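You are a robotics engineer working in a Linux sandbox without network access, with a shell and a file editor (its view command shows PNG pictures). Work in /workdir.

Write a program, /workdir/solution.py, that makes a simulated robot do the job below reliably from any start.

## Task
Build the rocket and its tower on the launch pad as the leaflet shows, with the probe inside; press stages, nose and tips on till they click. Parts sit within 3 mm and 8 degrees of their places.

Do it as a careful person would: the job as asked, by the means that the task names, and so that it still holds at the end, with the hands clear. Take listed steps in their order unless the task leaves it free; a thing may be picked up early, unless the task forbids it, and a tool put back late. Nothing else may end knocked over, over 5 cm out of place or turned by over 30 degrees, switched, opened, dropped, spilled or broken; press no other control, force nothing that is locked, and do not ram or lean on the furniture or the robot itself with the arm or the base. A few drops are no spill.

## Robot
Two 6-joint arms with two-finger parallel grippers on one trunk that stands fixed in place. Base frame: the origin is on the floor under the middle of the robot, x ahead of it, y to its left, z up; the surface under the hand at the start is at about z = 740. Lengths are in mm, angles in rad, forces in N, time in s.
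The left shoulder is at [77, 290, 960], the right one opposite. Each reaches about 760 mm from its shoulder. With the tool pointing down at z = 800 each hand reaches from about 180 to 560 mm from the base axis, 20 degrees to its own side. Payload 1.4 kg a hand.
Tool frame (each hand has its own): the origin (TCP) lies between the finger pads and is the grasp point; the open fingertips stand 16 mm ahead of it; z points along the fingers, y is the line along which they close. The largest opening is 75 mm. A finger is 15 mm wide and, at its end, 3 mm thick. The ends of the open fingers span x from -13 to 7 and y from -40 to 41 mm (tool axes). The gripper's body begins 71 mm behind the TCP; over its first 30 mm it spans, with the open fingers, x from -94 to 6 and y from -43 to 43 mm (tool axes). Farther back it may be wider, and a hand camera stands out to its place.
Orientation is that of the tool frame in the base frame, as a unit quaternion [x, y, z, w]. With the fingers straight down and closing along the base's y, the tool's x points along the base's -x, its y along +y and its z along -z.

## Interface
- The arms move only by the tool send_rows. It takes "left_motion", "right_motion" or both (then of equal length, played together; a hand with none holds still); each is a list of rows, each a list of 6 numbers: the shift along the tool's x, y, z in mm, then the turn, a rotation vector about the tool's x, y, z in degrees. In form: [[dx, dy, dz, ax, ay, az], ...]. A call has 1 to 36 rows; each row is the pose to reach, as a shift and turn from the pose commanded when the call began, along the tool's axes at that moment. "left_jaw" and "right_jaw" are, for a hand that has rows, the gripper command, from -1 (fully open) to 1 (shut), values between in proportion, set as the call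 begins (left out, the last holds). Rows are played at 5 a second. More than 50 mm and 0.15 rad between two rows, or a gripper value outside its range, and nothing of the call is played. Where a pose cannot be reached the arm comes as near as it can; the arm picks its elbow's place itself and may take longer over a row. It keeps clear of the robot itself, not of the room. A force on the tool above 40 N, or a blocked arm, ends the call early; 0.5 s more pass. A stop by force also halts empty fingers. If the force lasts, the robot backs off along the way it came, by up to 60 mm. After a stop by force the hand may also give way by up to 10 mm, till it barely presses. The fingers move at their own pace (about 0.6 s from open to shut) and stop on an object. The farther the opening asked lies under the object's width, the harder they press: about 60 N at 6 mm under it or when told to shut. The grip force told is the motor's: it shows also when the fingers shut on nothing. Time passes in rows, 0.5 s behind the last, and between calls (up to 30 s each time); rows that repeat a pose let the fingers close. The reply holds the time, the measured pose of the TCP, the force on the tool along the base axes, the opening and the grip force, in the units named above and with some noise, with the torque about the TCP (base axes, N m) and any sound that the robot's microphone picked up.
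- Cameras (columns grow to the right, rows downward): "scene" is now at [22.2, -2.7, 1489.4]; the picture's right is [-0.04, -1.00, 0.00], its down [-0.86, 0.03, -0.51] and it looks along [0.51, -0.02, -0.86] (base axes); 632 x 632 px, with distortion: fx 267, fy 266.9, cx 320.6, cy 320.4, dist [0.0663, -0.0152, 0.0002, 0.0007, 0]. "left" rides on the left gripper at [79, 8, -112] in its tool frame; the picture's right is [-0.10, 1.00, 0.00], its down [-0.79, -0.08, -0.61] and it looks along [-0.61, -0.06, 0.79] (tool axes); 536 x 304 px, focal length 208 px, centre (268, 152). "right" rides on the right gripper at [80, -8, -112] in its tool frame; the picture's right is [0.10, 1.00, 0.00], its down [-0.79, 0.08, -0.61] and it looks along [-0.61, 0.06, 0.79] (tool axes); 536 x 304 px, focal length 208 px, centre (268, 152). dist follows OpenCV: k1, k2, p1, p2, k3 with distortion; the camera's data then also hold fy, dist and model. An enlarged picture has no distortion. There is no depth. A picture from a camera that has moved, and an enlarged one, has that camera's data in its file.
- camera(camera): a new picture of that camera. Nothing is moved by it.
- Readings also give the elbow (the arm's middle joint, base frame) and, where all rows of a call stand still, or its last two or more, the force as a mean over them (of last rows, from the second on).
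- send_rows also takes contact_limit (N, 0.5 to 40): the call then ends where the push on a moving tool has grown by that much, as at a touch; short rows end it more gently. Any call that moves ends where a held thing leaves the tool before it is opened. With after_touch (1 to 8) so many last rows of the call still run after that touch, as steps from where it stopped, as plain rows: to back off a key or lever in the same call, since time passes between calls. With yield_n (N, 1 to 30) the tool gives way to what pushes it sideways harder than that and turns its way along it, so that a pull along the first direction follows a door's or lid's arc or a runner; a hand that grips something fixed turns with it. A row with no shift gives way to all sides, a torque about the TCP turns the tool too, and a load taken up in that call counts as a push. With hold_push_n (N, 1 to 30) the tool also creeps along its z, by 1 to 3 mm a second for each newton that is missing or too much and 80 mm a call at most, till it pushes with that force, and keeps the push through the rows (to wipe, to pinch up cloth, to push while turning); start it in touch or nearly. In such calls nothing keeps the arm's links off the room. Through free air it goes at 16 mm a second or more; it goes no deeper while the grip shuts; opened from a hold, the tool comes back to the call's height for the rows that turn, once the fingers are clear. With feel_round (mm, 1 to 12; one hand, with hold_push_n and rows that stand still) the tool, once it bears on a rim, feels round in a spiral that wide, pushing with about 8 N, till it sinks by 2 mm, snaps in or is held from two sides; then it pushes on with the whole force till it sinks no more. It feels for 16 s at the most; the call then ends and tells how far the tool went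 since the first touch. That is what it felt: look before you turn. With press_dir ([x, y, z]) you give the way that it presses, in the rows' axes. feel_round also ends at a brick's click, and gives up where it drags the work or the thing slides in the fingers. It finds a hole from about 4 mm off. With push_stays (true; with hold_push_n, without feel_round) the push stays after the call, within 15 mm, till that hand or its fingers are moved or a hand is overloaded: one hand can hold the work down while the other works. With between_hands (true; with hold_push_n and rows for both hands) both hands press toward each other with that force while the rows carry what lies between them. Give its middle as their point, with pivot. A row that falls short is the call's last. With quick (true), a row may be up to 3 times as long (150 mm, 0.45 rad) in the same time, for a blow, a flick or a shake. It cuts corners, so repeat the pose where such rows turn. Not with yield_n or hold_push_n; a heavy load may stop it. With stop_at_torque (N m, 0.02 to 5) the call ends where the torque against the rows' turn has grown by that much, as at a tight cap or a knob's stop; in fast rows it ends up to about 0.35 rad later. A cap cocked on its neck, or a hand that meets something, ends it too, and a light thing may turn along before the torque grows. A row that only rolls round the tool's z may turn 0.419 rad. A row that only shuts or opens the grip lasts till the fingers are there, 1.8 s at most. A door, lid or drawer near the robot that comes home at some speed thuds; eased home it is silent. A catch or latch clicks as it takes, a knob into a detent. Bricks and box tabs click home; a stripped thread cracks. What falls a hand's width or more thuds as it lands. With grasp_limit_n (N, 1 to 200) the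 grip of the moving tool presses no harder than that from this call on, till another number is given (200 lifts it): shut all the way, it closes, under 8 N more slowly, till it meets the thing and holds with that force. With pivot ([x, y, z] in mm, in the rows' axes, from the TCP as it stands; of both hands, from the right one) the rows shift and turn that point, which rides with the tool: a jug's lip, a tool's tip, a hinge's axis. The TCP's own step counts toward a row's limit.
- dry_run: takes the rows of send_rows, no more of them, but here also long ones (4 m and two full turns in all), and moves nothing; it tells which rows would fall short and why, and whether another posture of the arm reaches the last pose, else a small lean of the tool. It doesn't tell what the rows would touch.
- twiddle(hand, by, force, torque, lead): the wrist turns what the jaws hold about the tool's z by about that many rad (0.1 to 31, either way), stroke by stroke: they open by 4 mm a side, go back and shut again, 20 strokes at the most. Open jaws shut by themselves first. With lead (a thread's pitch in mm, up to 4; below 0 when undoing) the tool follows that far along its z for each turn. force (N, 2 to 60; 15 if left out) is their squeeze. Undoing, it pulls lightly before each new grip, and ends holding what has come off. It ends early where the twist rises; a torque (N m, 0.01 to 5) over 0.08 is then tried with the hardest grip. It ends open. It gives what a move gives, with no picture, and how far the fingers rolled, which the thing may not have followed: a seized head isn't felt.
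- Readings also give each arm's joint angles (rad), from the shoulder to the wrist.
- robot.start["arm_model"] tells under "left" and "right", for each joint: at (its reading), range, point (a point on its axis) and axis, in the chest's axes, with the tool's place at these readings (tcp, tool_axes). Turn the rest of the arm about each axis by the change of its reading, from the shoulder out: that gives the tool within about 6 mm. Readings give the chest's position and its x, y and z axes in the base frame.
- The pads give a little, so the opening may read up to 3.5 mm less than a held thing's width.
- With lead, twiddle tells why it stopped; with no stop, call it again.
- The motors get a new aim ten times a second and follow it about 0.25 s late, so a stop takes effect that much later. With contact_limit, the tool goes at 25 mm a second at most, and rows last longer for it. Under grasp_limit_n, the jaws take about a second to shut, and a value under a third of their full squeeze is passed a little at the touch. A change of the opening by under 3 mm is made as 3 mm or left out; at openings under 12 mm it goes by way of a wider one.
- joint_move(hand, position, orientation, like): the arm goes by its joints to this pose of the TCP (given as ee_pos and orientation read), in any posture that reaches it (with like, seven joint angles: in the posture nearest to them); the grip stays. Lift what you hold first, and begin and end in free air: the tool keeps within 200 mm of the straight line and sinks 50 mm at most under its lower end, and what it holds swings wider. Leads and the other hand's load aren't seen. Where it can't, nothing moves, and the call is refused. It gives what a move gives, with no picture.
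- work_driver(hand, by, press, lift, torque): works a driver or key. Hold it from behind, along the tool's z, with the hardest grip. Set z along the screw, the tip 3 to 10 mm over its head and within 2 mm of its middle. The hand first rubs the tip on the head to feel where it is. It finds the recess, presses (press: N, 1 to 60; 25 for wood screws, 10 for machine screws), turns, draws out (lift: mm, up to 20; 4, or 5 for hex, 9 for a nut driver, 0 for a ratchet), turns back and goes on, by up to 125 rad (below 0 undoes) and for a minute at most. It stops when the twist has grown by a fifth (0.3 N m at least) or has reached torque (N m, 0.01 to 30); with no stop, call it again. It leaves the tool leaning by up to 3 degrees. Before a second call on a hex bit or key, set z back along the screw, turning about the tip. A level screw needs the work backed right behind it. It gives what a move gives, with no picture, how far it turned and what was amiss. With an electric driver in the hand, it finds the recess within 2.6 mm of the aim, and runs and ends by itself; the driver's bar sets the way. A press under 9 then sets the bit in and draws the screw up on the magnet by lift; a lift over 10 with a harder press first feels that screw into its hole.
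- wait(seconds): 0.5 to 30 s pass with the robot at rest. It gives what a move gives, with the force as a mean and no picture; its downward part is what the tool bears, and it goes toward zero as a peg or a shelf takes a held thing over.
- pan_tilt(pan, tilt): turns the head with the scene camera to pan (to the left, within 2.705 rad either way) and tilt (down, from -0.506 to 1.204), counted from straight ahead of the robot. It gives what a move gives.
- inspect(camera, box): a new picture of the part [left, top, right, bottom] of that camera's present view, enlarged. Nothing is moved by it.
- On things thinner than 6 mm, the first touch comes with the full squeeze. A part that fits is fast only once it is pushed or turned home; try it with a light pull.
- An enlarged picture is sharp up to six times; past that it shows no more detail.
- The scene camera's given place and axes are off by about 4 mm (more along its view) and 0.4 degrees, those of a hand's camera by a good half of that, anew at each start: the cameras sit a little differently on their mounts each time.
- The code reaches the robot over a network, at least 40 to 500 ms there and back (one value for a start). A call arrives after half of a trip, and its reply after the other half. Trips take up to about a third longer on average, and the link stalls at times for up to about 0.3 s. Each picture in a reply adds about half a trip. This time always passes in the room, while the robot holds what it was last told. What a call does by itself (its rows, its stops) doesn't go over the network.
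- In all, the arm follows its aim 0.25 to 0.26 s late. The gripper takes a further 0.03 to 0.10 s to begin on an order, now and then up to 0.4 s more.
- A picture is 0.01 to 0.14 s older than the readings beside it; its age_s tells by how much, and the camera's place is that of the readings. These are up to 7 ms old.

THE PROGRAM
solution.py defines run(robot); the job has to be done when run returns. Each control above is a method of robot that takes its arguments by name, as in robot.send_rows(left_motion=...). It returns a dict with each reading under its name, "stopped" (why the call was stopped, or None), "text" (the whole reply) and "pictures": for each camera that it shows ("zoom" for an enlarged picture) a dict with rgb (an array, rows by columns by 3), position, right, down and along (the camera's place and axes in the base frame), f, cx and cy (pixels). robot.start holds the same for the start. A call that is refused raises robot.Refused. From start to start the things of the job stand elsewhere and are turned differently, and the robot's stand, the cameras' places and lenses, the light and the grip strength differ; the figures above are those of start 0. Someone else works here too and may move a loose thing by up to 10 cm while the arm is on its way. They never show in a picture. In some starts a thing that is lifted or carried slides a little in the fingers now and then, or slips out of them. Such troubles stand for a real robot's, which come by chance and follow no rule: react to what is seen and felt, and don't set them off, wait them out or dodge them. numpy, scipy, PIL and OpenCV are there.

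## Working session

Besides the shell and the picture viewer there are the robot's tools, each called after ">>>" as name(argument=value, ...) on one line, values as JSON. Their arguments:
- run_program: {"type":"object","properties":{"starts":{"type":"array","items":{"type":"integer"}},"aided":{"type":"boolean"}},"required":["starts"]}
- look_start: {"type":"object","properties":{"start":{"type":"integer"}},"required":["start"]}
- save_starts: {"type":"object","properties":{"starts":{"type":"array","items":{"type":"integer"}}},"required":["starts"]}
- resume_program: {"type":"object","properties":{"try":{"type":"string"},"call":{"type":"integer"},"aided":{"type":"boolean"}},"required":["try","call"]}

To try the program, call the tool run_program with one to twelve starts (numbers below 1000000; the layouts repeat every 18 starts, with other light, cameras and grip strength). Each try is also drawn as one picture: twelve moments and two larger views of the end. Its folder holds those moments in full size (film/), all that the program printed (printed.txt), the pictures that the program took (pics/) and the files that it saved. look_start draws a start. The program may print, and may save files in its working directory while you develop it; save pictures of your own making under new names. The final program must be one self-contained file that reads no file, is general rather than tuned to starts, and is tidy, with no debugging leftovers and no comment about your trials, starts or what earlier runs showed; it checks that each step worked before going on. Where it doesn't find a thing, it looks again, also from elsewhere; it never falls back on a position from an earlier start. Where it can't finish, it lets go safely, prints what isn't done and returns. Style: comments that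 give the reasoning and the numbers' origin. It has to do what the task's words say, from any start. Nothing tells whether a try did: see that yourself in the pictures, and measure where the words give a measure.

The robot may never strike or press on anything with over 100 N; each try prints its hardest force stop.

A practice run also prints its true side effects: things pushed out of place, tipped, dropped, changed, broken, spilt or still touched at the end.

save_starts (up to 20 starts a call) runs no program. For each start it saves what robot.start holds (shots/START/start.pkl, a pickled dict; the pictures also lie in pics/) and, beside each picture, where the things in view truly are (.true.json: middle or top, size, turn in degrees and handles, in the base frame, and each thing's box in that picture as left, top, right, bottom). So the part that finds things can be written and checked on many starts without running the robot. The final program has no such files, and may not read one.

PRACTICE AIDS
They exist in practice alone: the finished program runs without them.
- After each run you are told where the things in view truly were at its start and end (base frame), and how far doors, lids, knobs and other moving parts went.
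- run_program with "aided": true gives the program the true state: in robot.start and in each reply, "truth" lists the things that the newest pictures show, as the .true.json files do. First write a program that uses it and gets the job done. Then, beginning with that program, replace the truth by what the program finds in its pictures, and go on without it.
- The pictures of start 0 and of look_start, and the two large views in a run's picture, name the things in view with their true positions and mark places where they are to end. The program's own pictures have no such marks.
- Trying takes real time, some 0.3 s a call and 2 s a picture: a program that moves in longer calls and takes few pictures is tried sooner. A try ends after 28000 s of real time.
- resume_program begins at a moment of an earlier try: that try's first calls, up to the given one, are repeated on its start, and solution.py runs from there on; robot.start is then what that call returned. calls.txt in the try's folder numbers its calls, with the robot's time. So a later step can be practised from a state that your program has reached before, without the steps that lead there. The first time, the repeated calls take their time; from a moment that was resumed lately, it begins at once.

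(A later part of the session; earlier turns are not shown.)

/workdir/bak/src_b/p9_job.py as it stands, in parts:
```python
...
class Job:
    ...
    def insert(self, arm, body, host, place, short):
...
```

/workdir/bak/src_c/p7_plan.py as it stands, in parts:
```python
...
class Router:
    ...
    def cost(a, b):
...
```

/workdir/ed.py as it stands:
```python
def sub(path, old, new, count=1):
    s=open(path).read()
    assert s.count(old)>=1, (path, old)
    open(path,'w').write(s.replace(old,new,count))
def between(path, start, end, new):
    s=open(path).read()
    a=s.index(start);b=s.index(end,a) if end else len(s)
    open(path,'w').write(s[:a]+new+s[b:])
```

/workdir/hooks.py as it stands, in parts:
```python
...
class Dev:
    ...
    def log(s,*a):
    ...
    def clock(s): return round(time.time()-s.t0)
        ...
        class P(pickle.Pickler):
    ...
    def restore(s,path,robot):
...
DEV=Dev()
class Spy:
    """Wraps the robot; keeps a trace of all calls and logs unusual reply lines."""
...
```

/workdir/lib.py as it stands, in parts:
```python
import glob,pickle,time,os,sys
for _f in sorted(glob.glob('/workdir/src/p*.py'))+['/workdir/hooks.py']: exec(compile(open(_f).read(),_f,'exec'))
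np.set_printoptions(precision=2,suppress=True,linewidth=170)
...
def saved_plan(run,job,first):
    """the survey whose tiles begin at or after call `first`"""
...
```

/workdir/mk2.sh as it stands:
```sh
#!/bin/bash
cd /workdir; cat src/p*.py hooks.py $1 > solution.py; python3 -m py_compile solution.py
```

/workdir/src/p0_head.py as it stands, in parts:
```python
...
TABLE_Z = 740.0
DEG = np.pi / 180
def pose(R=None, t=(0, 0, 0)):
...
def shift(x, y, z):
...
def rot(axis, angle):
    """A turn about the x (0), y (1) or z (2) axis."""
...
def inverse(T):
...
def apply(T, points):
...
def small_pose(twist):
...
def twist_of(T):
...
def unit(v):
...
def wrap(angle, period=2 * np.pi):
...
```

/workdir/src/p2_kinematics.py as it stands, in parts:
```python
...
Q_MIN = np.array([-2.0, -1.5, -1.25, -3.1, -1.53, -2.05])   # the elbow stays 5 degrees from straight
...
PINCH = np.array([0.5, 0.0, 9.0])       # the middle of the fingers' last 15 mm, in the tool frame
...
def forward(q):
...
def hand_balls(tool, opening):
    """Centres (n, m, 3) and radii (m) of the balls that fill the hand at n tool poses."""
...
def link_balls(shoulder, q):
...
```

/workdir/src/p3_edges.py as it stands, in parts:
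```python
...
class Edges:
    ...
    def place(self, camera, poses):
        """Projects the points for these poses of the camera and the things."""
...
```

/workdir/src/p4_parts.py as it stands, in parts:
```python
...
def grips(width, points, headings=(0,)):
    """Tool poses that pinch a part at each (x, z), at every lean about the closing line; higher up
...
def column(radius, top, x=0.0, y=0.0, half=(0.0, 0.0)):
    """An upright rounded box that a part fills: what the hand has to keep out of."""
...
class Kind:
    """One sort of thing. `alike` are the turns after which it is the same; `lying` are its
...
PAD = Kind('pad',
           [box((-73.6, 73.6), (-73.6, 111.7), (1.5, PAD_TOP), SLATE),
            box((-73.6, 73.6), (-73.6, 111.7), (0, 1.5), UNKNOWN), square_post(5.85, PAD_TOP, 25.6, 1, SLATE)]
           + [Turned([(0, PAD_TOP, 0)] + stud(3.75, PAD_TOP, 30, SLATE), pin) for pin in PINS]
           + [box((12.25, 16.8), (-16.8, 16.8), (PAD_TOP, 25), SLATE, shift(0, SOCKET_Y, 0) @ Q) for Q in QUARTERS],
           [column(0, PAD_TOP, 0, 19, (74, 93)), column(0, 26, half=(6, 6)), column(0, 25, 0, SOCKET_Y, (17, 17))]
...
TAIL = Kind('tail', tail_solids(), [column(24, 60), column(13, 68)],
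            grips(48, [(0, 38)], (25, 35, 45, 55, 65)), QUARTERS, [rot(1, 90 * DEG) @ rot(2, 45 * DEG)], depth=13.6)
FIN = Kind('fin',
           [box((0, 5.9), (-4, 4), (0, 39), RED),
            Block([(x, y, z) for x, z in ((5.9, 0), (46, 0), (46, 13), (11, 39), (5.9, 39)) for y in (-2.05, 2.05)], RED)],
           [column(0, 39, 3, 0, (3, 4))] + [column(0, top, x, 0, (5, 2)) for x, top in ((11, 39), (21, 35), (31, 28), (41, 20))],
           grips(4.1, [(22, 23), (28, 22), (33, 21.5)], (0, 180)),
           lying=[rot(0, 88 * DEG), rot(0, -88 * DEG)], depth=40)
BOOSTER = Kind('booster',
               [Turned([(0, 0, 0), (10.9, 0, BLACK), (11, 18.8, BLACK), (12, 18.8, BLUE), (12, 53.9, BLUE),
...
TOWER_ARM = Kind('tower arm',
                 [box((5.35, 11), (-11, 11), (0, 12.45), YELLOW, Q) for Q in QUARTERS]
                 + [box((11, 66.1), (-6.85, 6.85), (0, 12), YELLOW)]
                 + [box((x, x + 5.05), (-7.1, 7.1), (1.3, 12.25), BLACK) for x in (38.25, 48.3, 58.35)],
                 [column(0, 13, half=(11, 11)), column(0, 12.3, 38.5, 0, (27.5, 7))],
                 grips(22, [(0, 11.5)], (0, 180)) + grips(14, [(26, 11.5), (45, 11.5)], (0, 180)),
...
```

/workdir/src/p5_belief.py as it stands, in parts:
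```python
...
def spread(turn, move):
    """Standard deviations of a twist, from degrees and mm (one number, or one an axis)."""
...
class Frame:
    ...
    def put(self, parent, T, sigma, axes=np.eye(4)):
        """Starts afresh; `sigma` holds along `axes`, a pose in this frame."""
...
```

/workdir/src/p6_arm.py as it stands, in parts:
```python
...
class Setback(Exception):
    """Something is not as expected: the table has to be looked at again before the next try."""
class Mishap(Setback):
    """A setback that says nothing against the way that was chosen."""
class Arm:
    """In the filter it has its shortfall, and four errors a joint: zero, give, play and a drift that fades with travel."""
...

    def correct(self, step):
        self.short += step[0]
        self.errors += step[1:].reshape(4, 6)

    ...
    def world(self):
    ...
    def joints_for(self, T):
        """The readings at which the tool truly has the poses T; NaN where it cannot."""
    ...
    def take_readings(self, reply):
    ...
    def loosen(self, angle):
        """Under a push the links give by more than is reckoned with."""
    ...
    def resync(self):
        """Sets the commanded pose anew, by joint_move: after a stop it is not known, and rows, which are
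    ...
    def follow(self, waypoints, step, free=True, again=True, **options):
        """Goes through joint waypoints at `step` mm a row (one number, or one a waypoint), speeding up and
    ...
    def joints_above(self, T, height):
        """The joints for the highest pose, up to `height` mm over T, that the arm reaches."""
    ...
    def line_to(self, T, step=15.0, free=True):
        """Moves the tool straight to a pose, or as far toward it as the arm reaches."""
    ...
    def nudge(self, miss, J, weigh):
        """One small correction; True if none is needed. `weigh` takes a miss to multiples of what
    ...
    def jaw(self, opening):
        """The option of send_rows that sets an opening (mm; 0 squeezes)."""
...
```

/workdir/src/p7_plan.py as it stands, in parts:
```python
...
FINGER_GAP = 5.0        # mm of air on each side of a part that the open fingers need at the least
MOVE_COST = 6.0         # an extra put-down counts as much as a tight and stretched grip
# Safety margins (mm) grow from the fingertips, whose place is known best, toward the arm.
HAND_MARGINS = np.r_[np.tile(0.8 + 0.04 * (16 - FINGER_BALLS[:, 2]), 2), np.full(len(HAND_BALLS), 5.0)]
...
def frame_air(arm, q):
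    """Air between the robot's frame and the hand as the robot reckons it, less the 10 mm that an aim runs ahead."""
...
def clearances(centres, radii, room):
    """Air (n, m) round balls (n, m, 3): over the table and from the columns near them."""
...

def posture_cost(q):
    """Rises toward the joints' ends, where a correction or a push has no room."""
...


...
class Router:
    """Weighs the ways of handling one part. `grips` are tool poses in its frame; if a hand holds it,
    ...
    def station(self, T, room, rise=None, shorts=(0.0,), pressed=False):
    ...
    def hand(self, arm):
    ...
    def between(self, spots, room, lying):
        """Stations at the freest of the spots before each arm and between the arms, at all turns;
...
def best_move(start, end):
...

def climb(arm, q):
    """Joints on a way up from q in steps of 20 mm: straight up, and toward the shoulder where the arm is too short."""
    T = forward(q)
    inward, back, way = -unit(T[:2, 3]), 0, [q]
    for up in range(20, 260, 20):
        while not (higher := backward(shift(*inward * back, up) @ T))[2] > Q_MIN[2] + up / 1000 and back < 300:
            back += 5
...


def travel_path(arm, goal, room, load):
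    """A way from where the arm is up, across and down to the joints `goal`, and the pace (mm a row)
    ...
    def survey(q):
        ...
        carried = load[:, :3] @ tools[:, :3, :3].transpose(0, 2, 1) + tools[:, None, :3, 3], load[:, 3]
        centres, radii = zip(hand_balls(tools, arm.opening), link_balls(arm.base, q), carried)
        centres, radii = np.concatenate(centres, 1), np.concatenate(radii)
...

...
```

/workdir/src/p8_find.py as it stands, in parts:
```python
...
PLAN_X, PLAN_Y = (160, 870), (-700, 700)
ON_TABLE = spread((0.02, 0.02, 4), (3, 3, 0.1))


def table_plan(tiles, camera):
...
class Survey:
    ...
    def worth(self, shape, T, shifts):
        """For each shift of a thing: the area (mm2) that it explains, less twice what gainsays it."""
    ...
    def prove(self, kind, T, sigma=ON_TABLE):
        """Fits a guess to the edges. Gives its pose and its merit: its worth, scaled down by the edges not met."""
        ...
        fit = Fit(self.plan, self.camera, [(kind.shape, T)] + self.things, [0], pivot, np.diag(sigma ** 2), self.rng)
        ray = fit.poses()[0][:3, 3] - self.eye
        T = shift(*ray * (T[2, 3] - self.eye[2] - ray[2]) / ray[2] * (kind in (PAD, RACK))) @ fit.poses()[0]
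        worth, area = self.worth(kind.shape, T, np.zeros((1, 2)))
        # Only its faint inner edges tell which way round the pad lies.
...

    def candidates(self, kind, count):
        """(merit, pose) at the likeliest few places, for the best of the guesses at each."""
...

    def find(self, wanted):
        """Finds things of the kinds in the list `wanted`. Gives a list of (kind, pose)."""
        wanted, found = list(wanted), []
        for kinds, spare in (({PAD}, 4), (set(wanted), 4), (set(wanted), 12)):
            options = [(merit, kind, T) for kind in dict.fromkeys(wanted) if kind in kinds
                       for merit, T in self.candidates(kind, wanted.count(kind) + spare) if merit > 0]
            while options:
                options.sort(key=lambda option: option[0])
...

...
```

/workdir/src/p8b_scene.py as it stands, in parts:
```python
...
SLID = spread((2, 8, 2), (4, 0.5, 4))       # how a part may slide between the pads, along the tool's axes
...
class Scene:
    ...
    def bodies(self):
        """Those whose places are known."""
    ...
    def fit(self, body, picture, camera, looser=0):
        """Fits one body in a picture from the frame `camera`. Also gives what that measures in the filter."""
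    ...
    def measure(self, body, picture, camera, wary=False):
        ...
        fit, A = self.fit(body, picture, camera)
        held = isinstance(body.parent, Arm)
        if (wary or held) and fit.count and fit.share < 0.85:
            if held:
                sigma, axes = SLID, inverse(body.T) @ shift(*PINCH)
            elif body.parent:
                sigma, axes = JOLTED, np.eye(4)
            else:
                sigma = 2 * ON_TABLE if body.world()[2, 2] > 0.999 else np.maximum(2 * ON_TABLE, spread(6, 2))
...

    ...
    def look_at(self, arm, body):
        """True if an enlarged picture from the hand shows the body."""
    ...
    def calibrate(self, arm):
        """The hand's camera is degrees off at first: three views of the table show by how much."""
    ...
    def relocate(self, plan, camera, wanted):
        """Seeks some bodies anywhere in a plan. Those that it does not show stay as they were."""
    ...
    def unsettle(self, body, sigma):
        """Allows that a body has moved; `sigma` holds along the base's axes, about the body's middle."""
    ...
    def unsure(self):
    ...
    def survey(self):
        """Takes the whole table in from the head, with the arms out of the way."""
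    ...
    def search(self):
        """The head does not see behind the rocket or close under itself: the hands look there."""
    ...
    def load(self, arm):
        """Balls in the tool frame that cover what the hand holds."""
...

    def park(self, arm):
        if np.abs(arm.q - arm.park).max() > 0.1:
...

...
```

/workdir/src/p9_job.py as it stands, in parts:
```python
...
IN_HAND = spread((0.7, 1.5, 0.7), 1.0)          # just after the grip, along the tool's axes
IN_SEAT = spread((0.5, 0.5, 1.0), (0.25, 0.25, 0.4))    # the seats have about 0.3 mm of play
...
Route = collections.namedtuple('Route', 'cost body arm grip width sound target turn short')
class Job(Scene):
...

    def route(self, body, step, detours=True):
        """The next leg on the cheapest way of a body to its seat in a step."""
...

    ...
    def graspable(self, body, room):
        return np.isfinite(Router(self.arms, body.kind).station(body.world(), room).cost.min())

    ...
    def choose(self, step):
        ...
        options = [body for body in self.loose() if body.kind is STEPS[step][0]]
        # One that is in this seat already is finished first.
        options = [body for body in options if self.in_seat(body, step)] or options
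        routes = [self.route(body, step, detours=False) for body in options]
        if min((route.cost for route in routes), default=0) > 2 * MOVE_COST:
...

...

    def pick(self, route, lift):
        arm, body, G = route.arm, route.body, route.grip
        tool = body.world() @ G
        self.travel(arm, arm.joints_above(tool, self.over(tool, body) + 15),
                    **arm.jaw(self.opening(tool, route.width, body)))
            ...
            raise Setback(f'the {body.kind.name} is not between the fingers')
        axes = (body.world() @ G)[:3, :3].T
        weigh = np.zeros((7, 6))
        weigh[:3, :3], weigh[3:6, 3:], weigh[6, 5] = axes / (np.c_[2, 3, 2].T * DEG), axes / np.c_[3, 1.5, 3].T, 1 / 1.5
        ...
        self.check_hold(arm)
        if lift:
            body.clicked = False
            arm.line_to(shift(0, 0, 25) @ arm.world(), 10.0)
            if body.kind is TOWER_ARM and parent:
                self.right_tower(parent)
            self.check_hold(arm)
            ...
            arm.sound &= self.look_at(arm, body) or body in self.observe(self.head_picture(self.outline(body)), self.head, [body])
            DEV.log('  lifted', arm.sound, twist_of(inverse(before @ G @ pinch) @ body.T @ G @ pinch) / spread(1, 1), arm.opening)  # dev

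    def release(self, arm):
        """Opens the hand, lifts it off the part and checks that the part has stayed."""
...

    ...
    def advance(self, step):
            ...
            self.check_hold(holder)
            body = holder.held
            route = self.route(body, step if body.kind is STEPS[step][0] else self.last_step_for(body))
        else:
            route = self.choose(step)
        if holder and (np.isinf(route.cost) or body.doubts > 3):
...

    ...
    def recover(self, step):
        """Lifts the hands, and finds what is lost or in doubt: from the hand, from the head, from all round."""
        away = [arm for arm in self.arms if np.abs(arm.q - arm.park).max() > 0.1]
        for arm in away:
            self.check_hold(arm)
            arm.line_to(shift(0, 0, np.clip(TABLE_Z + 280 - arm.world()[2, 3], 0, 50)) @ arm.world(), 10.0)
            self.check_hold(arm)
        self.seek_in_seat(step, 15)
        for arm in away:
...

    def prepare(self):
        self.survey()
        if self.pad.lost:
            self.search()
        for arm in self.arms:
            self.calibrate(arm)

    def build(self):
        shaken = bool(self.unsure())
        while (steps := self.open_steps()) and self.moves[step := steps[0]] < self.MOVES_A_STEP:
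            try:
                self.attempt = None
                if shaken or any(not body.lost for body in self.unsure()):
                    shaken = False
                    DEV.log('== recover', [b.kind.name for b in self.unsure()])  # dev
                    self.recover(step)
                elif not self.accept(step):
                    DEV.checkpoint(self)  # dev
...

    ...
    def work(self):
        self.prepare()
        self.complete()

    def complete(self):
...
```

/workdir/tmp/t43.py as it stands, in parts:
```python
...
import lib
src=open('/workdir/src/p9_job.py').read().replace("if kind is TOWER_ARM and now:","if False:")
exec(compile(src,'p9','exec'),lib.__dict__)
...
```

```bash
cd /workdir; cat > tmp/e.py <<'E'
import sys;sys.path.insert(0,'/workdir')
from ed import *
# parts
sub('src/p4_parts.py',"lying=[rot(0, 88 * DEG), rot(0, -88 * DEG)], depth=40)\n","""lying=[rot(0, 90 * side * DEG) @ rot(2, -2.8 * side * DEG) for side in (1, -1)], depth=40)
# A fin that lies flat offers only the two ends of its thick root, to fingers that lean by 30 degrees at most.
FLAT_FIN = Kind('fin', FIN.shape.solids, [column(0, -99)],
                makeshift=[(shift(3, 4 * side, 19.5) @ rot(0, 90 * side * DEG) @ G, width) for side in (1, -1)
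                           for G, width in grips(39, [(0, 0)], (0, 180)) if G[2, 2] < -0.85])
""")
# finding
sub('src/p8_find.py',"ON_TABLE = spread((0.02, 0.02, 4), (3, 3, 0.1))\n","ON_TABLE = spread((0.02, 0.02, 4), (3, 3, 0.1))\nTUMBLED = spread((8, 8, 8), (4, 4, 4))      # what has fallen may have come to lean on something\n")
between('src/p8_find.py',"        ray = fit.poses()[0][:3, 3] - self.eye\n","        worth, area = self.worth(kind.shape, T, np.zeros((1, 2)))","""        # One view tells little of its distance: its lowest corner is kept where it was.
        sunk = np.diff([apply(pose, kind.shape.corners)[:, 2].min() for pose in (fit.poses()[0], T)])
        ray = pivot[:3, 3] - self.eye
        T = shift(*ray * sunk / ray[2]) @ fit.poses()[0]
""")
between('src/p8_find.py',"    def candidates(self, kind, count):","    def find(self","""    def candidates(self, kind, count, thorough):
        \"\"\"(merit, pose) at the likeliest few places, for the best of the guesses at each.\"\"\"
        guesses = sorted(self.guesses(kind), key=lambda guess: -guess[0])
        found = []
        while guesses and len(found) < count:
            centres = np.array([apply(T, kind.shape.centre) for _, T in guesses])
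            here = np.linalg.norm(centres - centres[0], axis=1) < 25
            tries = [T for (worth, T), near in zip(guesses, here) if near and worth > 0.7 * guesses[0][0]]
            standing, lying = [T for T in tries if T[2, 2] > 0.99][:5], [T for T in tries if T[2, 2] <= 0.99][:3]
            options = [self.prove(kind, T) for T in standing + lying]
            if thorough and len(found) < 3 and guesses[0][0] > 0.25:
                # The tail may have rolled its slots any way.
                rolls = np.arange(0, 90, 15) * DEG if kind is TAIL else (0, 0)
                options += [self.prove(kind, T @ rot(2, roll), TUMBLED) for T in lying for roll in rolls]
            found.append(max(options, key=lambda option: option[0]))
            guesses = [guess for guess, near in zip(guesses, here) if not near]
        return found

""")
sub('src/p8_find.py',"""        for kinds, spare in (({PAD}, 4), (set(wanted), 4), (set(wanted), 12)):
            options = [(merit, kind, T) for kind in dict.fromkeys(wanted) if kind in kinds
                       for merit, T in self.candidates(kind, wanted.count(kind) + spare) if merit > 0]
""","""        for kinds, spare, thorough in (({PAD}, 4, False), (set(wanted), 4, False), (set(wanted), 12, True)):
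            options = [(merit, kind, T) for kind in dict.fromkeys(wanted) if kind in kinds
                       for merit, T in self.candidates(kind, wanted.count(kind) + spare, thorough) if merit > 0]
""")
# climbing
sub('src/p7_plan.py',"""    inward, back, way = -unit(T[:2, 3]), 0, [q]
""","""    inward, back, way = -unit(T[:2, 3]), 0, [q]
    elbow = np.clip(q[2], Q_MIN[2], -60 * DEG)      # a straighter one gains 6 mm, and follows badly
""")
sub('src/p7_plan.py',"> Q_MIN[2] + up / 1000 and back < 300","> elbow + up / 1000 and back < 300")
# scene: the other arm as an obstacle
between('src/p8b_scene.py',"    def park(self, arm):",None,'''    def move(self, arm, q, **options):
        """Takes an arm to the joints q, clear of everything, and of the other arm if that is out over the table."""
        room = [arm_columns(other, other.q) for other in self.arms if other is not arm and not other.parked()]
        arm.follow(*travel_path(arm, q, np.vstack(room + [self.room(arm.held)]), self.load(arm)), **options)
        if arm.calls > 15:
            arm.resync()
        if arm.q[2] < -50 * DEG:
            arm.take_readings(self.robot.wait(seconds=3))     # a stretched arm is slow to come to rest

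    def park(self, arm):
        if not arm.parked():
            self.move(arm, arm.park)

    def travel(self, arm, q, **options):
        for other in self.arms:
            if other is not arm:
                self.park(other)
        self.move(arm, q, **options)

''')
sub('src/p6_arm.py',"    def correct(self, step):\n        self.short","    def parked(self):\n        return np.abs(self.q - self.park).max() < 0.1\n\n    def correct(self, step):\n        self.short")
sub('src/p7_plan.py',"def posture_cost(q):",'''def arm_balls(arm, q):
    """Centres (n, m, 3) and radii of the balls that fill an arm and its hand at n joints."""
    tools = arm.shoulder.world() @ forward(q + arm.errors[0])
    centres, radii = zip(hand_balls(tools, arm.opening), link_balls(arm.base, q))
    return np.concatenate(centres, 1), np.concatenate(radii)


def arm_columns(arm, q):
    """Columns that hold an arm at the joints q: the other one may pass beside it or over it."""
    (centres,), radii = arm_balls(arm, q[None])
    return np.c_[centres[:, :2], np.zeros((len(radii), 3)), radii, centres[:, 2] + radii]


def posture_cost(q):''')
sub('src/p7_plan.py',"centres, radii = zip(hand_balls(tools, arm.opening), link_balls(arm.base, q), carried)","centres, radii = zip(arm_balls(arm, q), carried)")
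sub('src/p7_plan.py',"def climb(arm, q):",'''def hands_apart(tools, opening, other):
    """The air between a hand at each of some poses and the balls `other`, (centres, radii), of the other hand."""
    centres, radii = hand_balls(tools, opening)
    return (np.linalg.norm(centres[:, :, None] - other[0], axis=-1) - radii[:, None] - other[1]).min((1, 2))


def meeting(giver, taker, G, room, rng):
    """The pose for the part in one hand at which the other best takes it with the grip G; None if there is none.
    Before and after, each hand stands back along its fingers, and has a free way up from there."""
    places = np.c_[rng.uniform((330, -120, TABLE_Z + 130), (480, 120, TABLE_Z + 280), (6000, 3))]
    poses = np.array([pose(R, place) for R, place in zip(Rotation.random(len(places), rng).as_matrix(), places)])
    joints = np.array([[arm.joints_for(poses @ grip @ shift(0, 0, -back)) for back in (0, STAND_BACK)]
                       for arm, grip in ((giver, inverse(giver.held.T)), (taker, G))])
    with np.errstate(invalid='ignore'):
        costs = posture_cost(joints).max(1).sum(0)
    for k in np.argsort(costs)[:np.isfinite(costs).sum()]:
        (give, gone), (take, ready) = joints[:, :, k]
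        if all(frame_air(arm, q[None]) > 10 and clearances(*arm_balls(arm, q[None]), room).min() > 30
               and clearances(*arm_balls(arm, q[None]), arm_columns(other, other_q)).min() > 15
               for arm, q, other, other_q in ((taker, ready, giver, give), (giver, gone, taker, take))):
            return poses[k]


def climb(arm, q):''')
sub('src/p7_plan.py',"MOVE_COST = 6.0 ","STAND_BACK = 70.0       # mm from a hand-over at which a hand is clear of the other\nMOVE_COST = 6.0 ")
# job
J='src/p9_job.py'
sub(J,"""        held = isinstance(body.parent, Arm)
        router = Router(self.arms, kind, self.troubles, body if held else None)
        start = router.hand(body.parent) if held else router.station(body.world(), room)
""","""        held = isinstance(body.parent, Arm)
        router = Router(self.arms, self.handled_as(body), self.troubles, body if held else None)
        start = router.hand(body.parent) if held else router.station(body.world(), room)
        if router.kind is FLAT_FIN:
            cost, (i, g) = best_move(start, start)
            return Route(cost, body, self.arms[i], router.grips[g], router.widths[g], False, start, None, 0)
""")
sub(J,"    def route(self, body, step, detours=True):",'''    def handled_as(self, body):
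        return FLAT_FIN if body.kind is FIN and body.parent is None and body.world()[2, 2] < 0.7 else body.kind

    def route(self, body, step, detours=True):''')
sub(J,"Router(self.arms, body.kind).station(body.world(), room)","Router(self.arms, self.handled_as(body)).station(body.world(), room)")
sub(J,"""        # One that is in this seat already is finished first.
        options = [body for body in options if self.in_seat(body, step)] or options
""","""        # One that is in this seat already is finished first; next comes one that has fallen, before it is built in.
        options = ([body for body in options if self.in_seat(body, step)]
                   or [body for body in options if body.world()[2, 2] < 0.7 and self.graspable(body, self.room(body))]
                   or options)
""")
between(J,"        axes = (body.world() @ G)[:3, :3].T\n","        if lift:\n            body.clicked",'''        self.centre(arm, body, G)
        if self.handled_as(body) is FLAT_FIN:
            arm.line_to(shift(0, 0, -6) @ arm.world(), 3.0, free=False)     # till the fingertips touch the ground
        self.grasp(arm, body, G, route.width, route.sound)
''')
sub(J,"    def pick(self, route, lift):",'''    def centre(self, arm, body, G):
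        """Brings the open fingers to the grip G on a body, to within 1.5 to 3 mm and 2 to 3 degrees."""
        axes = (body.world() @ G)[:3, :3].T
        weigh = np.zeros((7, 6))
        weigh[:3, :3], weigh[3:6, 3:], weigh[6, 5] = axes / (np.c_[2, 3, 2].T * DEG), axes / np.c_[3, 1.5, 3].T, 1 / 1.5
        for k in range(6):
            miss, J = arm.miss(body.world() @ G, PINCH)
            if arm.nudge(miss, J, weigh / (1 + 0.1 * k)):
                break
        DEV.log('  centred after', k, miss / spread(1, 1))  # dev

    def grasp(self, arm, body, G, width, sound):
        """Shuts the fingers. The pads centre the part and square it up; its place and turn in their plane stay."""
        arm.grip(0)
        DEV.log('  gripped', arm.opening)  # dev
        if isinstance(body.parent, Body):
            self.unsettle(body.parent, 0.3 * ON_TABLE if body.kind is FIN else IN_SEAT)
        pinch, middle = shift(*PINCH), shift(*apply(G, PINCH))
        off = twist_of(inverse(arm.world() @ pinch) @ body.world() @ G @ pinch) * [0, 1, 0, 1, 0, 1]
        askew = body.kind is TOWER_ARM and not sound
        if askew:
            G = middle @ rot(2, -wrap(np.arctan2(-G[0, 1], G[1, 1]), np.pi)) @ inverse(middle) @ G
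        body.put(arm, pinch @ small_pose(off) @ inverse(G @ pinch), IN_HAND, G @ pinch)
        if not sound:
            body.loosen(spread((2, 2, 15 * askew), 2), middle)
        arm.held, arm.sound, arm.width = body, sound, width - 1     # the pads give by 1 mm
        self.check_hold(arm)

    def pick(self, route, lift):''')
sub(J,"""            if body.kind is TOWER_ARM and parent:
""","""            if body.kind is TOWER_ARM and parent:
""")
sub(J,"""        arm, body, G = route.arm, route.body, route.grip
        tool = body.world() @ G
""","""        arm, body, G, parent = route.arm, route.body, route.grip, route.body.parent
        tool = body.world() @ G
""")
sub(J,"inverse(before @ G @ pinch) @ body.T @ G @ pinch)","inverse(before @ G @ shift(*PINCH)) @ body.T @ G @ shift(*PINCH))")
sub(J,"    def release(self, arm):",'''    def hand_over(self, giver, step):
        """The other hand takes a fin, which is held by the ends of its root, by its faces."""
        body, taker = giver.held, self.arms[giver is self.arms[0]]
        air = np.minimum(*(hands_apart(FIN.grips @ shift(0, 0, -back), 24, hand_balls(inverse(body.T)[None], 55))
                           for back in (0, 25)))
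        seat = Router([taker], FIN).seat(self.goal(step), self.room_at(step, body)).cost[0]
        costs = np.where(air > 5, 20 * np.exp(-air / 6) + np.minimum(seat, 3 * MOVE_COST), np.inf)
        for G in FIN.grips[np.argsort(costs)[:min(np.isfinite(costs).sum(), 6)]]:
            if (place := meeting(giver, taker, G, self.room(body), self.rng)) is not None:
                break
        else:
            self.lay_down(giver)
        DEV.log('== hand over', giver.name, 'G', G[:3, 2], apply(G, PINCH), 'at', place[:3, 3], np.sort(costs)[:3], 'call', DEV.calls)  # dev
        self.travel(giver, giver.joints_for(place @ inverse(body.T)))
        self.look_at(giver, body)
        self.move(taker, taker.joints_above(body.world() @ G @ shift(0, 0, -STAND_BACK), 0), **taker.jaw(24))
        try:
            for back in (40, 20, 0):
                if not self.look_at(taker, body) and back < 40:
                    raise Setback('the other hand does not see the fin')
                taker.line_to(body.world() @ G @ shift(0, 0, -back), 8.0)
            self.look_at(taker, body)
            self.centre(taker, body, G)
            taker.grip(0)
            if abs(taker.opening - 3) > 1.5:
                raise Setback('the other hand has missed the fin')
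            self.grasp(taker, body, G, 4.1, True)
            giver.held = None
        finally:
            empty = taker if giver.held else giver
            empty.grip(24 if giver.held else 53)
            empty.line_to(empty.world() @ shift(0, 0, -STAND_BACK), 8.0)
            self.park(empty)
        body.loosen(SLID / 2, G @ shift(*PINCH))
        self.check_hold(taker)
        taker.sound &= self.look_at(taker, body)

    def release(self, arm):''')
sub(J,"""            body = holder.held
            route =""","""            body = holder.held
            if body.kind is FIN and abs(holder.opening - 38) < 3:
                return self.hand_over(holder, step)
            route =""")
sub(J,"""        away = [arm for arm in self.arms if np.abs(arm.q - arm.park).max() > 0.1]
        for arm in away:
            self.check_hold(arm)
            arm.line_to(shift(0, 0, np.clip(TABLE_Z + 280 - arm.world()[2, 3], 0, 50)) @ arm.world(), 10.0)
            self.check_hold(arm)
""","""        away = [arm for arm in self.arms if not arm.parked()]
        for arm in away:
            self.check_hold(arm)
            if arm.world()[2, 3] < TABLE_Z + 200:
                with contextlib.suppress(Setback):
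                    arm.follow(climb(arm, arm.q)[:4], 10.0, free=False)
            self.check_hold(arm)
""")
sub(J,"""                if shaken or any(not body.lost for body in self.unsure()):
""","""                fitting = any(arm.held and self.in_seat(arm.held, step) for arm in self.arms)
                if shaken or (not fitting and any(not body.lost for body in self.unsure())):
""")
between(J,"    def prepare(self):","    def build(self):",'''    def prepare(self):
        """Finds the things and calibrates the hands' cameras on them. True if the pad has been found."""
        for _ in range(3):
            try:
                self.survey()
                if self.pad.lost:
                    self.search()
                if not self.pad.lost:
                    for arm in self.arms:
                        self.calibrate(arm)
                    break
            except (Setback, self.robot.Refused) as setback:
                DEV.log('!! SETBACK', setback)  # dev
                print('Setback:', setback)
        return not self.pad.lost

''')
sub(J,"""        self.prepare()
        self.complete()
""","""        if self.prepare():
            self.complete()
""")
E
python3 tmp/e.py; OMP_NUM_THREADS=1 python3 - <<'E'
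import sys;sys.path.insert(0,'/workdir')
from lib import *
print(len(FLAT_FIN.grips));print([apply(r,FIN.shape.corners)[:,2].round(1) for r in FIN.rests[1:]])
job=DEV.restore('runs/038_start56/ck/93.pkl',None)
plan=saved_plan('038_start56',job,40)
t=time.time();job.relocate(plan,job.head,job.unsure());print(time.time()-t)
print(job.choose(0)[:3],job.choose(0).body.kind.name)
job=DEV.restore('runs/038_start83/ck/276.pkl',None)
r=job.choose(4);print(r and (r[:3],r.body.world(),r.body.world()@r.grip))
E
```

```text
36
[array([0.3, 0.3, 8.3, 8.3, 0. , 0. , 8. , 8. , 2. , 6.1, 0. , 4.1, 0. , 4.1, 1.7, 5.8, 2. , 6.1]), array([8.3, 8.3, 0.3, 0.3, 8. , 8. , 0. , 0. , 6.1, 2. , 4.1, 0. , 4.1, 0. , 5.8, 1.7, 6.1, 2. ])]
  found tail [657.02 332.76 763.94] 0.0 was -
14.20272183418274Traceback (most recent call last):
  File "<stdin>", line 7, in <module>
TypeError: 'NoneType' object is not subscriptable
```

```bash
cd /workdir; cat > tmp/t65.py <<'E'
import sys;sys.path.insert(0,'/workdir')
from lib import *
job=DEV.restore('runs/038_start56/ck/93.pkl',None)
plan=saved_plan('038_start56',job,40)
job.relocate(plan,job.head,job.unsure())
B={b.kind.name:b for b in job.bodies()}
tail,nose,lt=B['tail'],B['nose'],B['lower tank']
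for b in (tail,nose,lt): print(b.kind.name,b.kind.room(b.world()))
print('tail',job.graspable(tail,job.room(tail)),job.graspable(tail,job.room(tail,nose)),job.graspable(tail,job.room(tail,nose,lt)))
print('nose',job.graspable(nose,job.room(nose)),job.graspable(nose,job.room(nose,lt)),job.graspable(nose,job.room(nose,tail)),job.graspable(nose,job.room(nose,tail,lt)))
print('lt',job.graspable(lt,job.room(lt)))
job=DEV.restore('runs/038_start83/ck/276.pkl',None)
r=job.choose(4);print(r and (r[:3],r.body.world(),r.body.world()@r.grip))
for b in job.loose():
    if b.kind is FIN:
        print(b.world(),job.pad.world()[:3,3]);print(job.graspable(b,job.room(b)),job.graspable(b,job.room(b,*[x for x in job.bodies() if x.kind is FIN])),job.graspable(b,job.room(b,*[x for x in job.bodies() if x.built and x is not job.pad])),job.graspable(b,job.clutter))
E
OMP_NUM_THREADS=1 python3 tmp/t65.py
```

```text
  found tail [657.02 332.76 763.94] 0.0 was -
tail [[623.17 330.94  -3.09  34.09  23.99   0.   788.06]]
nose [[646.21 286.68   1.28  30.3   20.     0.   784.01]]
lower tank [[573.48 247.56   0.     0.     0.    24.   786.  ]
 [573.48 247.56   0.     0.     0.    15.   795.  ]]
tail False True True
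nose False True True True
lt True
None
[[ -0.31   0.06   0.95 545.01]
 [ -0.95  -0.01  -0.31  38.5 ]
 [ -0.01  -1.     0.06 756.57]
 [  0.     0.     0.     1.  ]] [562.84 -27.59 740.04]
False False True True
```

```bash
cd /workdir; cat > tmp/e.py <<'E'
import sys;sys.path.insert(0,'/workdir')
from ed import *
between('src/p9_job.py',"    def make_way(self, body):","    def choose(self",'''    def make_way(self, body, depth=2):
        """A route that takes off a neighbour which keeps the hand from a body, or else a neighbour of that;
        None if there is none."""
        if not depth or self.graspable(body, self.room(body)):
            return None
        near = sorted(self.loose(), key=lambda other: np.linalg.norm((self.middle(other) - self.middle(body))[:2, 3]))
        in_the_way = [other for other in near[1:7] if other.kind is not body.kind and self.graspable(body, self.room(body, other))]
        for other in in_the_way:
            if np.isfinite((route := self.route(other, self.last_step_for(other))).cost):
                return route
        return next(filter(None, (self.make_way(other, depth - 1) for other in in_the_way)), None)

''')
E
python3 tmp/e.py; cat > tmp/t65.py <<'E'
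import sys;sys.path.insert(0,'/workdir')
from lib import *
job=DEV.restore('runs/038_start56/ck/93.pkl',None)
plan=saved_plan('038_start56',job,40)
job.relocate(plan,job.head,job.unsure())
r=job.choose(0);print(r.cost,r.body.kind.name)
job=DEV.restore('runs/038_start83/ck/183.pkl',None)
r=job.choose(2);print(r and (r[:3],r.body.world(),r.body.world()@r.grip))
b=r.body;giver=r.arm
b.put(giver,inverse(r.grip),IN_HAND);giver.held=b;giver.opening=38
taker=job.arms[giver is job.arms[0]]
air = np.minimum(*(hands_apart(FIN.grips @ shift(0, 0, -back), 24, hand_balls(inverse(b.T)[None], 55)) for back in (0, 25)))
print(air.shape)
seat = Router([taker], FIN).seat(job.goal(2), job.room_at(2, b)).cost[0]
costs = np.where(air > 5, 20 * np.exp(-air / 6) + np.minimum(seat, 3 * MOVE_COST), np.inf)
for k in np.argsort(costs)[:5]:
    G=FIN.grips[k];t=time.time();P=meeting(giver,taker,G,job.room(b),job.rng)
    print(costs[k],air[k],seat[k],G[:3,2],G[:3,0],apply(G,PINCH),None if P is None else (P[:3,3],(P@G)[:3,2],(P@r.grip)[:3,2]),time.time()-t)
E
OMP_NUM_THREADS=1 python3 tmp/t65.py
```

```text
  found tail [657.02 332.76 763.94] 0.0 was -
9.021753827699103 lower tank
((np.float64(5.940465786147685), <lib.Body object at 0x7feaef53ce10>, <lib.Arm object at 0x7feaef5dde00>), array([[   0.97,   -0.23,   -0.  ,  358.83],
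       [   0.23,    0.97,   -0.  , -100.31],
       [   0.  ,    0.  ,    1.  ,  745.98],
       [   0.  ,    0.  ,    0.  ,    1.  ]]), array([[ -0.69,  -0.23,   0.69, 385.05],
       [ -0.16,   0.97,   0.17, -94.06],
       [ -0.71,   0.  ,  -0.71, 774.22],
       [  0.  ,   0.  ,   0.  ,   1.  ]]))
(156,)
23.00847811670294 8.307601042353435 inf [-0.71  0.    0.71] [-0.71  0.   -0.71] [33.   0.  21.5] (array([ 465.19,   46.68, 1013.77]), array([ 0.12, -0.99,  0.01]), array([-0.12,  0.99, -0.01])) 0.07970333099365234
23.024904341686252 8.28795513762237 inf [ 0.38 -0.    0.92] [-0.92  0.    0.38] [28.  0. 22.] (array([419.17,  57.9 , 976.86]), array([ 0.65, -0.71, -0.27]), array([ 0.36,  0.92, -0.14])) 0.07292866706848145
23.053458263024304 8.253956760474622 inf [-0.71  0.    0.71] [0.71 0.   0.71] [33.   0.  21.5] None 0.06846404075622559
23.20612762177233 8.075375717516208 inf [-0.79  0.    0.61] [0.61 0.   0.79] [33.   0.  21.5] (array([401.68,  25.43, 979.74]), array([ 0.19, -0.98,  0.02]), array([-0.06,  1.  , -0.01])) 0.06942033767700195
23.274081908434095 7.9975659308044325 inf [-0.61  0.    0.79] [-0.79  0.   -0.61] [33.   0.  21.5] None 0.06547856330871582
```

```bash
cd /workdir; cat > tmp/t66.py <<'E'
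import sys;sys.path.insert(0,'/workdir')
from lib import *
job=DEV.restore('runs/038_start83/ck/183.pkl',None)
b=[b for b in job.loose() if b.kind is FIN and b.world()[2,2]<.7][0]
print(b.parent,b.world())
tools=b.world()@FLAT_FIN.grips
room=job.room(b)
for g,T in enumerate(tools):
    if T[2,2]<0:
        c,r=hand_balls(T[None],49);air=clearances(c,r+HAND_MARGINS,room)[0];k=air.argmin()
        print(g,T[:3,2],T[:3,0],[posture_cost(a.joints_for(T)).round(1) for a in job.arms],air.min().round(1),c[0,k].round(),r[k].round(1))
E
OMP_NUM_THREADS=1 python3 tmp/t66.py 2>&1 | sed 's/np.float64//g'
```

```text
None [[ -0.31   0.07   0.95 545.62]
 [ -0.95  -0.02  -0.31  38.6 ]
 [ -0.    -1.     0.07 755.93]
 [  0.     0.     0.     1.  ]]
0 [ 0.21  0.46 -0.86] [0.24 0.83 0.5 ] [(inf), (inf)] -16.7 [574. -49. 804.] 13.0
1 [ 0.18  0.35 -0.92] [0.26 0.89 0.38] [(inf), (inf)] -16.5 [575. -43. 812.] 13.0
2 [ 0.15  0.23 -0.96] [0.28 0.92 0.26] [(inf), (inf)] -14.1 [576. -37. 820.] 13.0
3 [ 0.11  0.1  -0.99] [0.3  0.94 0.13] [(inf), (inf)] -14.0 [572. -46. 810.] 10.8
4 [ 0.07 -0.02 -1.  ] [0.31 0.95 0.  ] [(inf), (inf)] -11.7 [573. -40. 818.] 10.8
5 [ 0.03 -0.14 -0.99] [ 0.32  0.94 -0.13] [(inf), (inf)] -11.5 [579. -18. 812.] 8.9
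6 [-0.02 -0.26 -0.96] [ 0.32  0.91 -0.26] [(inf), (inf)] -6.0 [580. -12. 818.] 8.9
7 [-0.06 -0.38 -0.92] [ 0.31  0.87 -0.38] [(inf), (inf)] 0.3 [583.  -1. 810.] 7.3
8 [-0.1  -0.49 -0.87] [ 0.3   0.81 -0.5 ] [(inf), (inf)] 2.0 [539.  40. 757.] 1.7
9 [-0.1  -0.49 -0.87] [-0.3  -0.81  0.5 ] [(inf), (inf)] -3.7 [545.  73. 768.] 5.9
10 [-0.06 -0.38 -0.92] [-0.31 -0.87  0.38] [(inf), (inf)] -0.9 [543.  63. 767.] 4.7
11 [-0.02 -0.26 -0.96] [-0.32 -0.91  0.26] [(inf), (inf)] 1.0 [542.  63. 770.] 4.7
12 [ 0.03 -0.14 -0.99] [-0.32 -0.94  0.13] [(inf), (inf)] 1.6 [540.  43. 757.] 1.7
13 [ 0.07 -0.02 -1.  ] [-0.31 -0.95 -0.  ] [(inf), (inf)] 1.5 [536.  33. 756.] 1.7
14 [ 0.11  0.1  -0.99] [-0.3  -0.94 -0.13] [(inf), (inf)] 1.7 [537.  33. 757.] 1.7
15 [ 0.15  0.23 -0.96] [-0.28 -0.92 -0.26] [(inf), (inf)] 1.8 [537.  34. 757.] 1.7
16 [ 0.18  0.35 -0.92] [-0.26 -0.89 -0.38] [(inf), (inf)] 1.6 [587.   2. 817.] 10.8
17 [ 0.21  0.46 -0.86] [-0.24 -0.83 -0.5 ] [(inf), (0.6)] -4.5 [585.  -4. 814.] 10.8
```

```bash
cd /workdir; cat > body_drop.py <<'E'
def run(robot):
    job=Job(Spy(robot))
    rng=np.random.default_rng(int(robot.start['left_ee_pos'][0]*10)+int(robot.start['right_ee_pos'][1]*10)%97+SEED)
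    send=Arm.send;dropped=[]
    def sender(arm,aims,**options):
        import inspect
        body=arm.held
        if body and len(aims)>14 and inspect.stack()[2].function=='move' and body not in dropped and len(dropped)<MOST and rng.random()<CHANCE.get(body.kind.name,CHANCE['*']):
            dropped.append(body);k=int(rng.integers(3,6))
            send(arm,aims[:k]);DEV.log('== DROP',body.kind.name,body.world()[:3,3],'call',DEV.calls)
            send(arm,aims[k:k+3],**arm.jaw(arm.opening+10))
            arm.aim,arm.in_step=arm.q,False;arm.resync();arm.slipped=True
            raise Mishap('dropped')
        return send(arm,aims,**options)
    Arm.send=sender
    try:
        job.work();job.finish()
    except Exception:
        DEV.log(traceback.format_exc());raise
    DEV.log('end',DEV.clock())
SEED=1;MOST=5;CHANCE={'*':.25,'fin':.25,'tail':.3}
E
./mk2.sh body_drop.py
```

```text
(no output)
```

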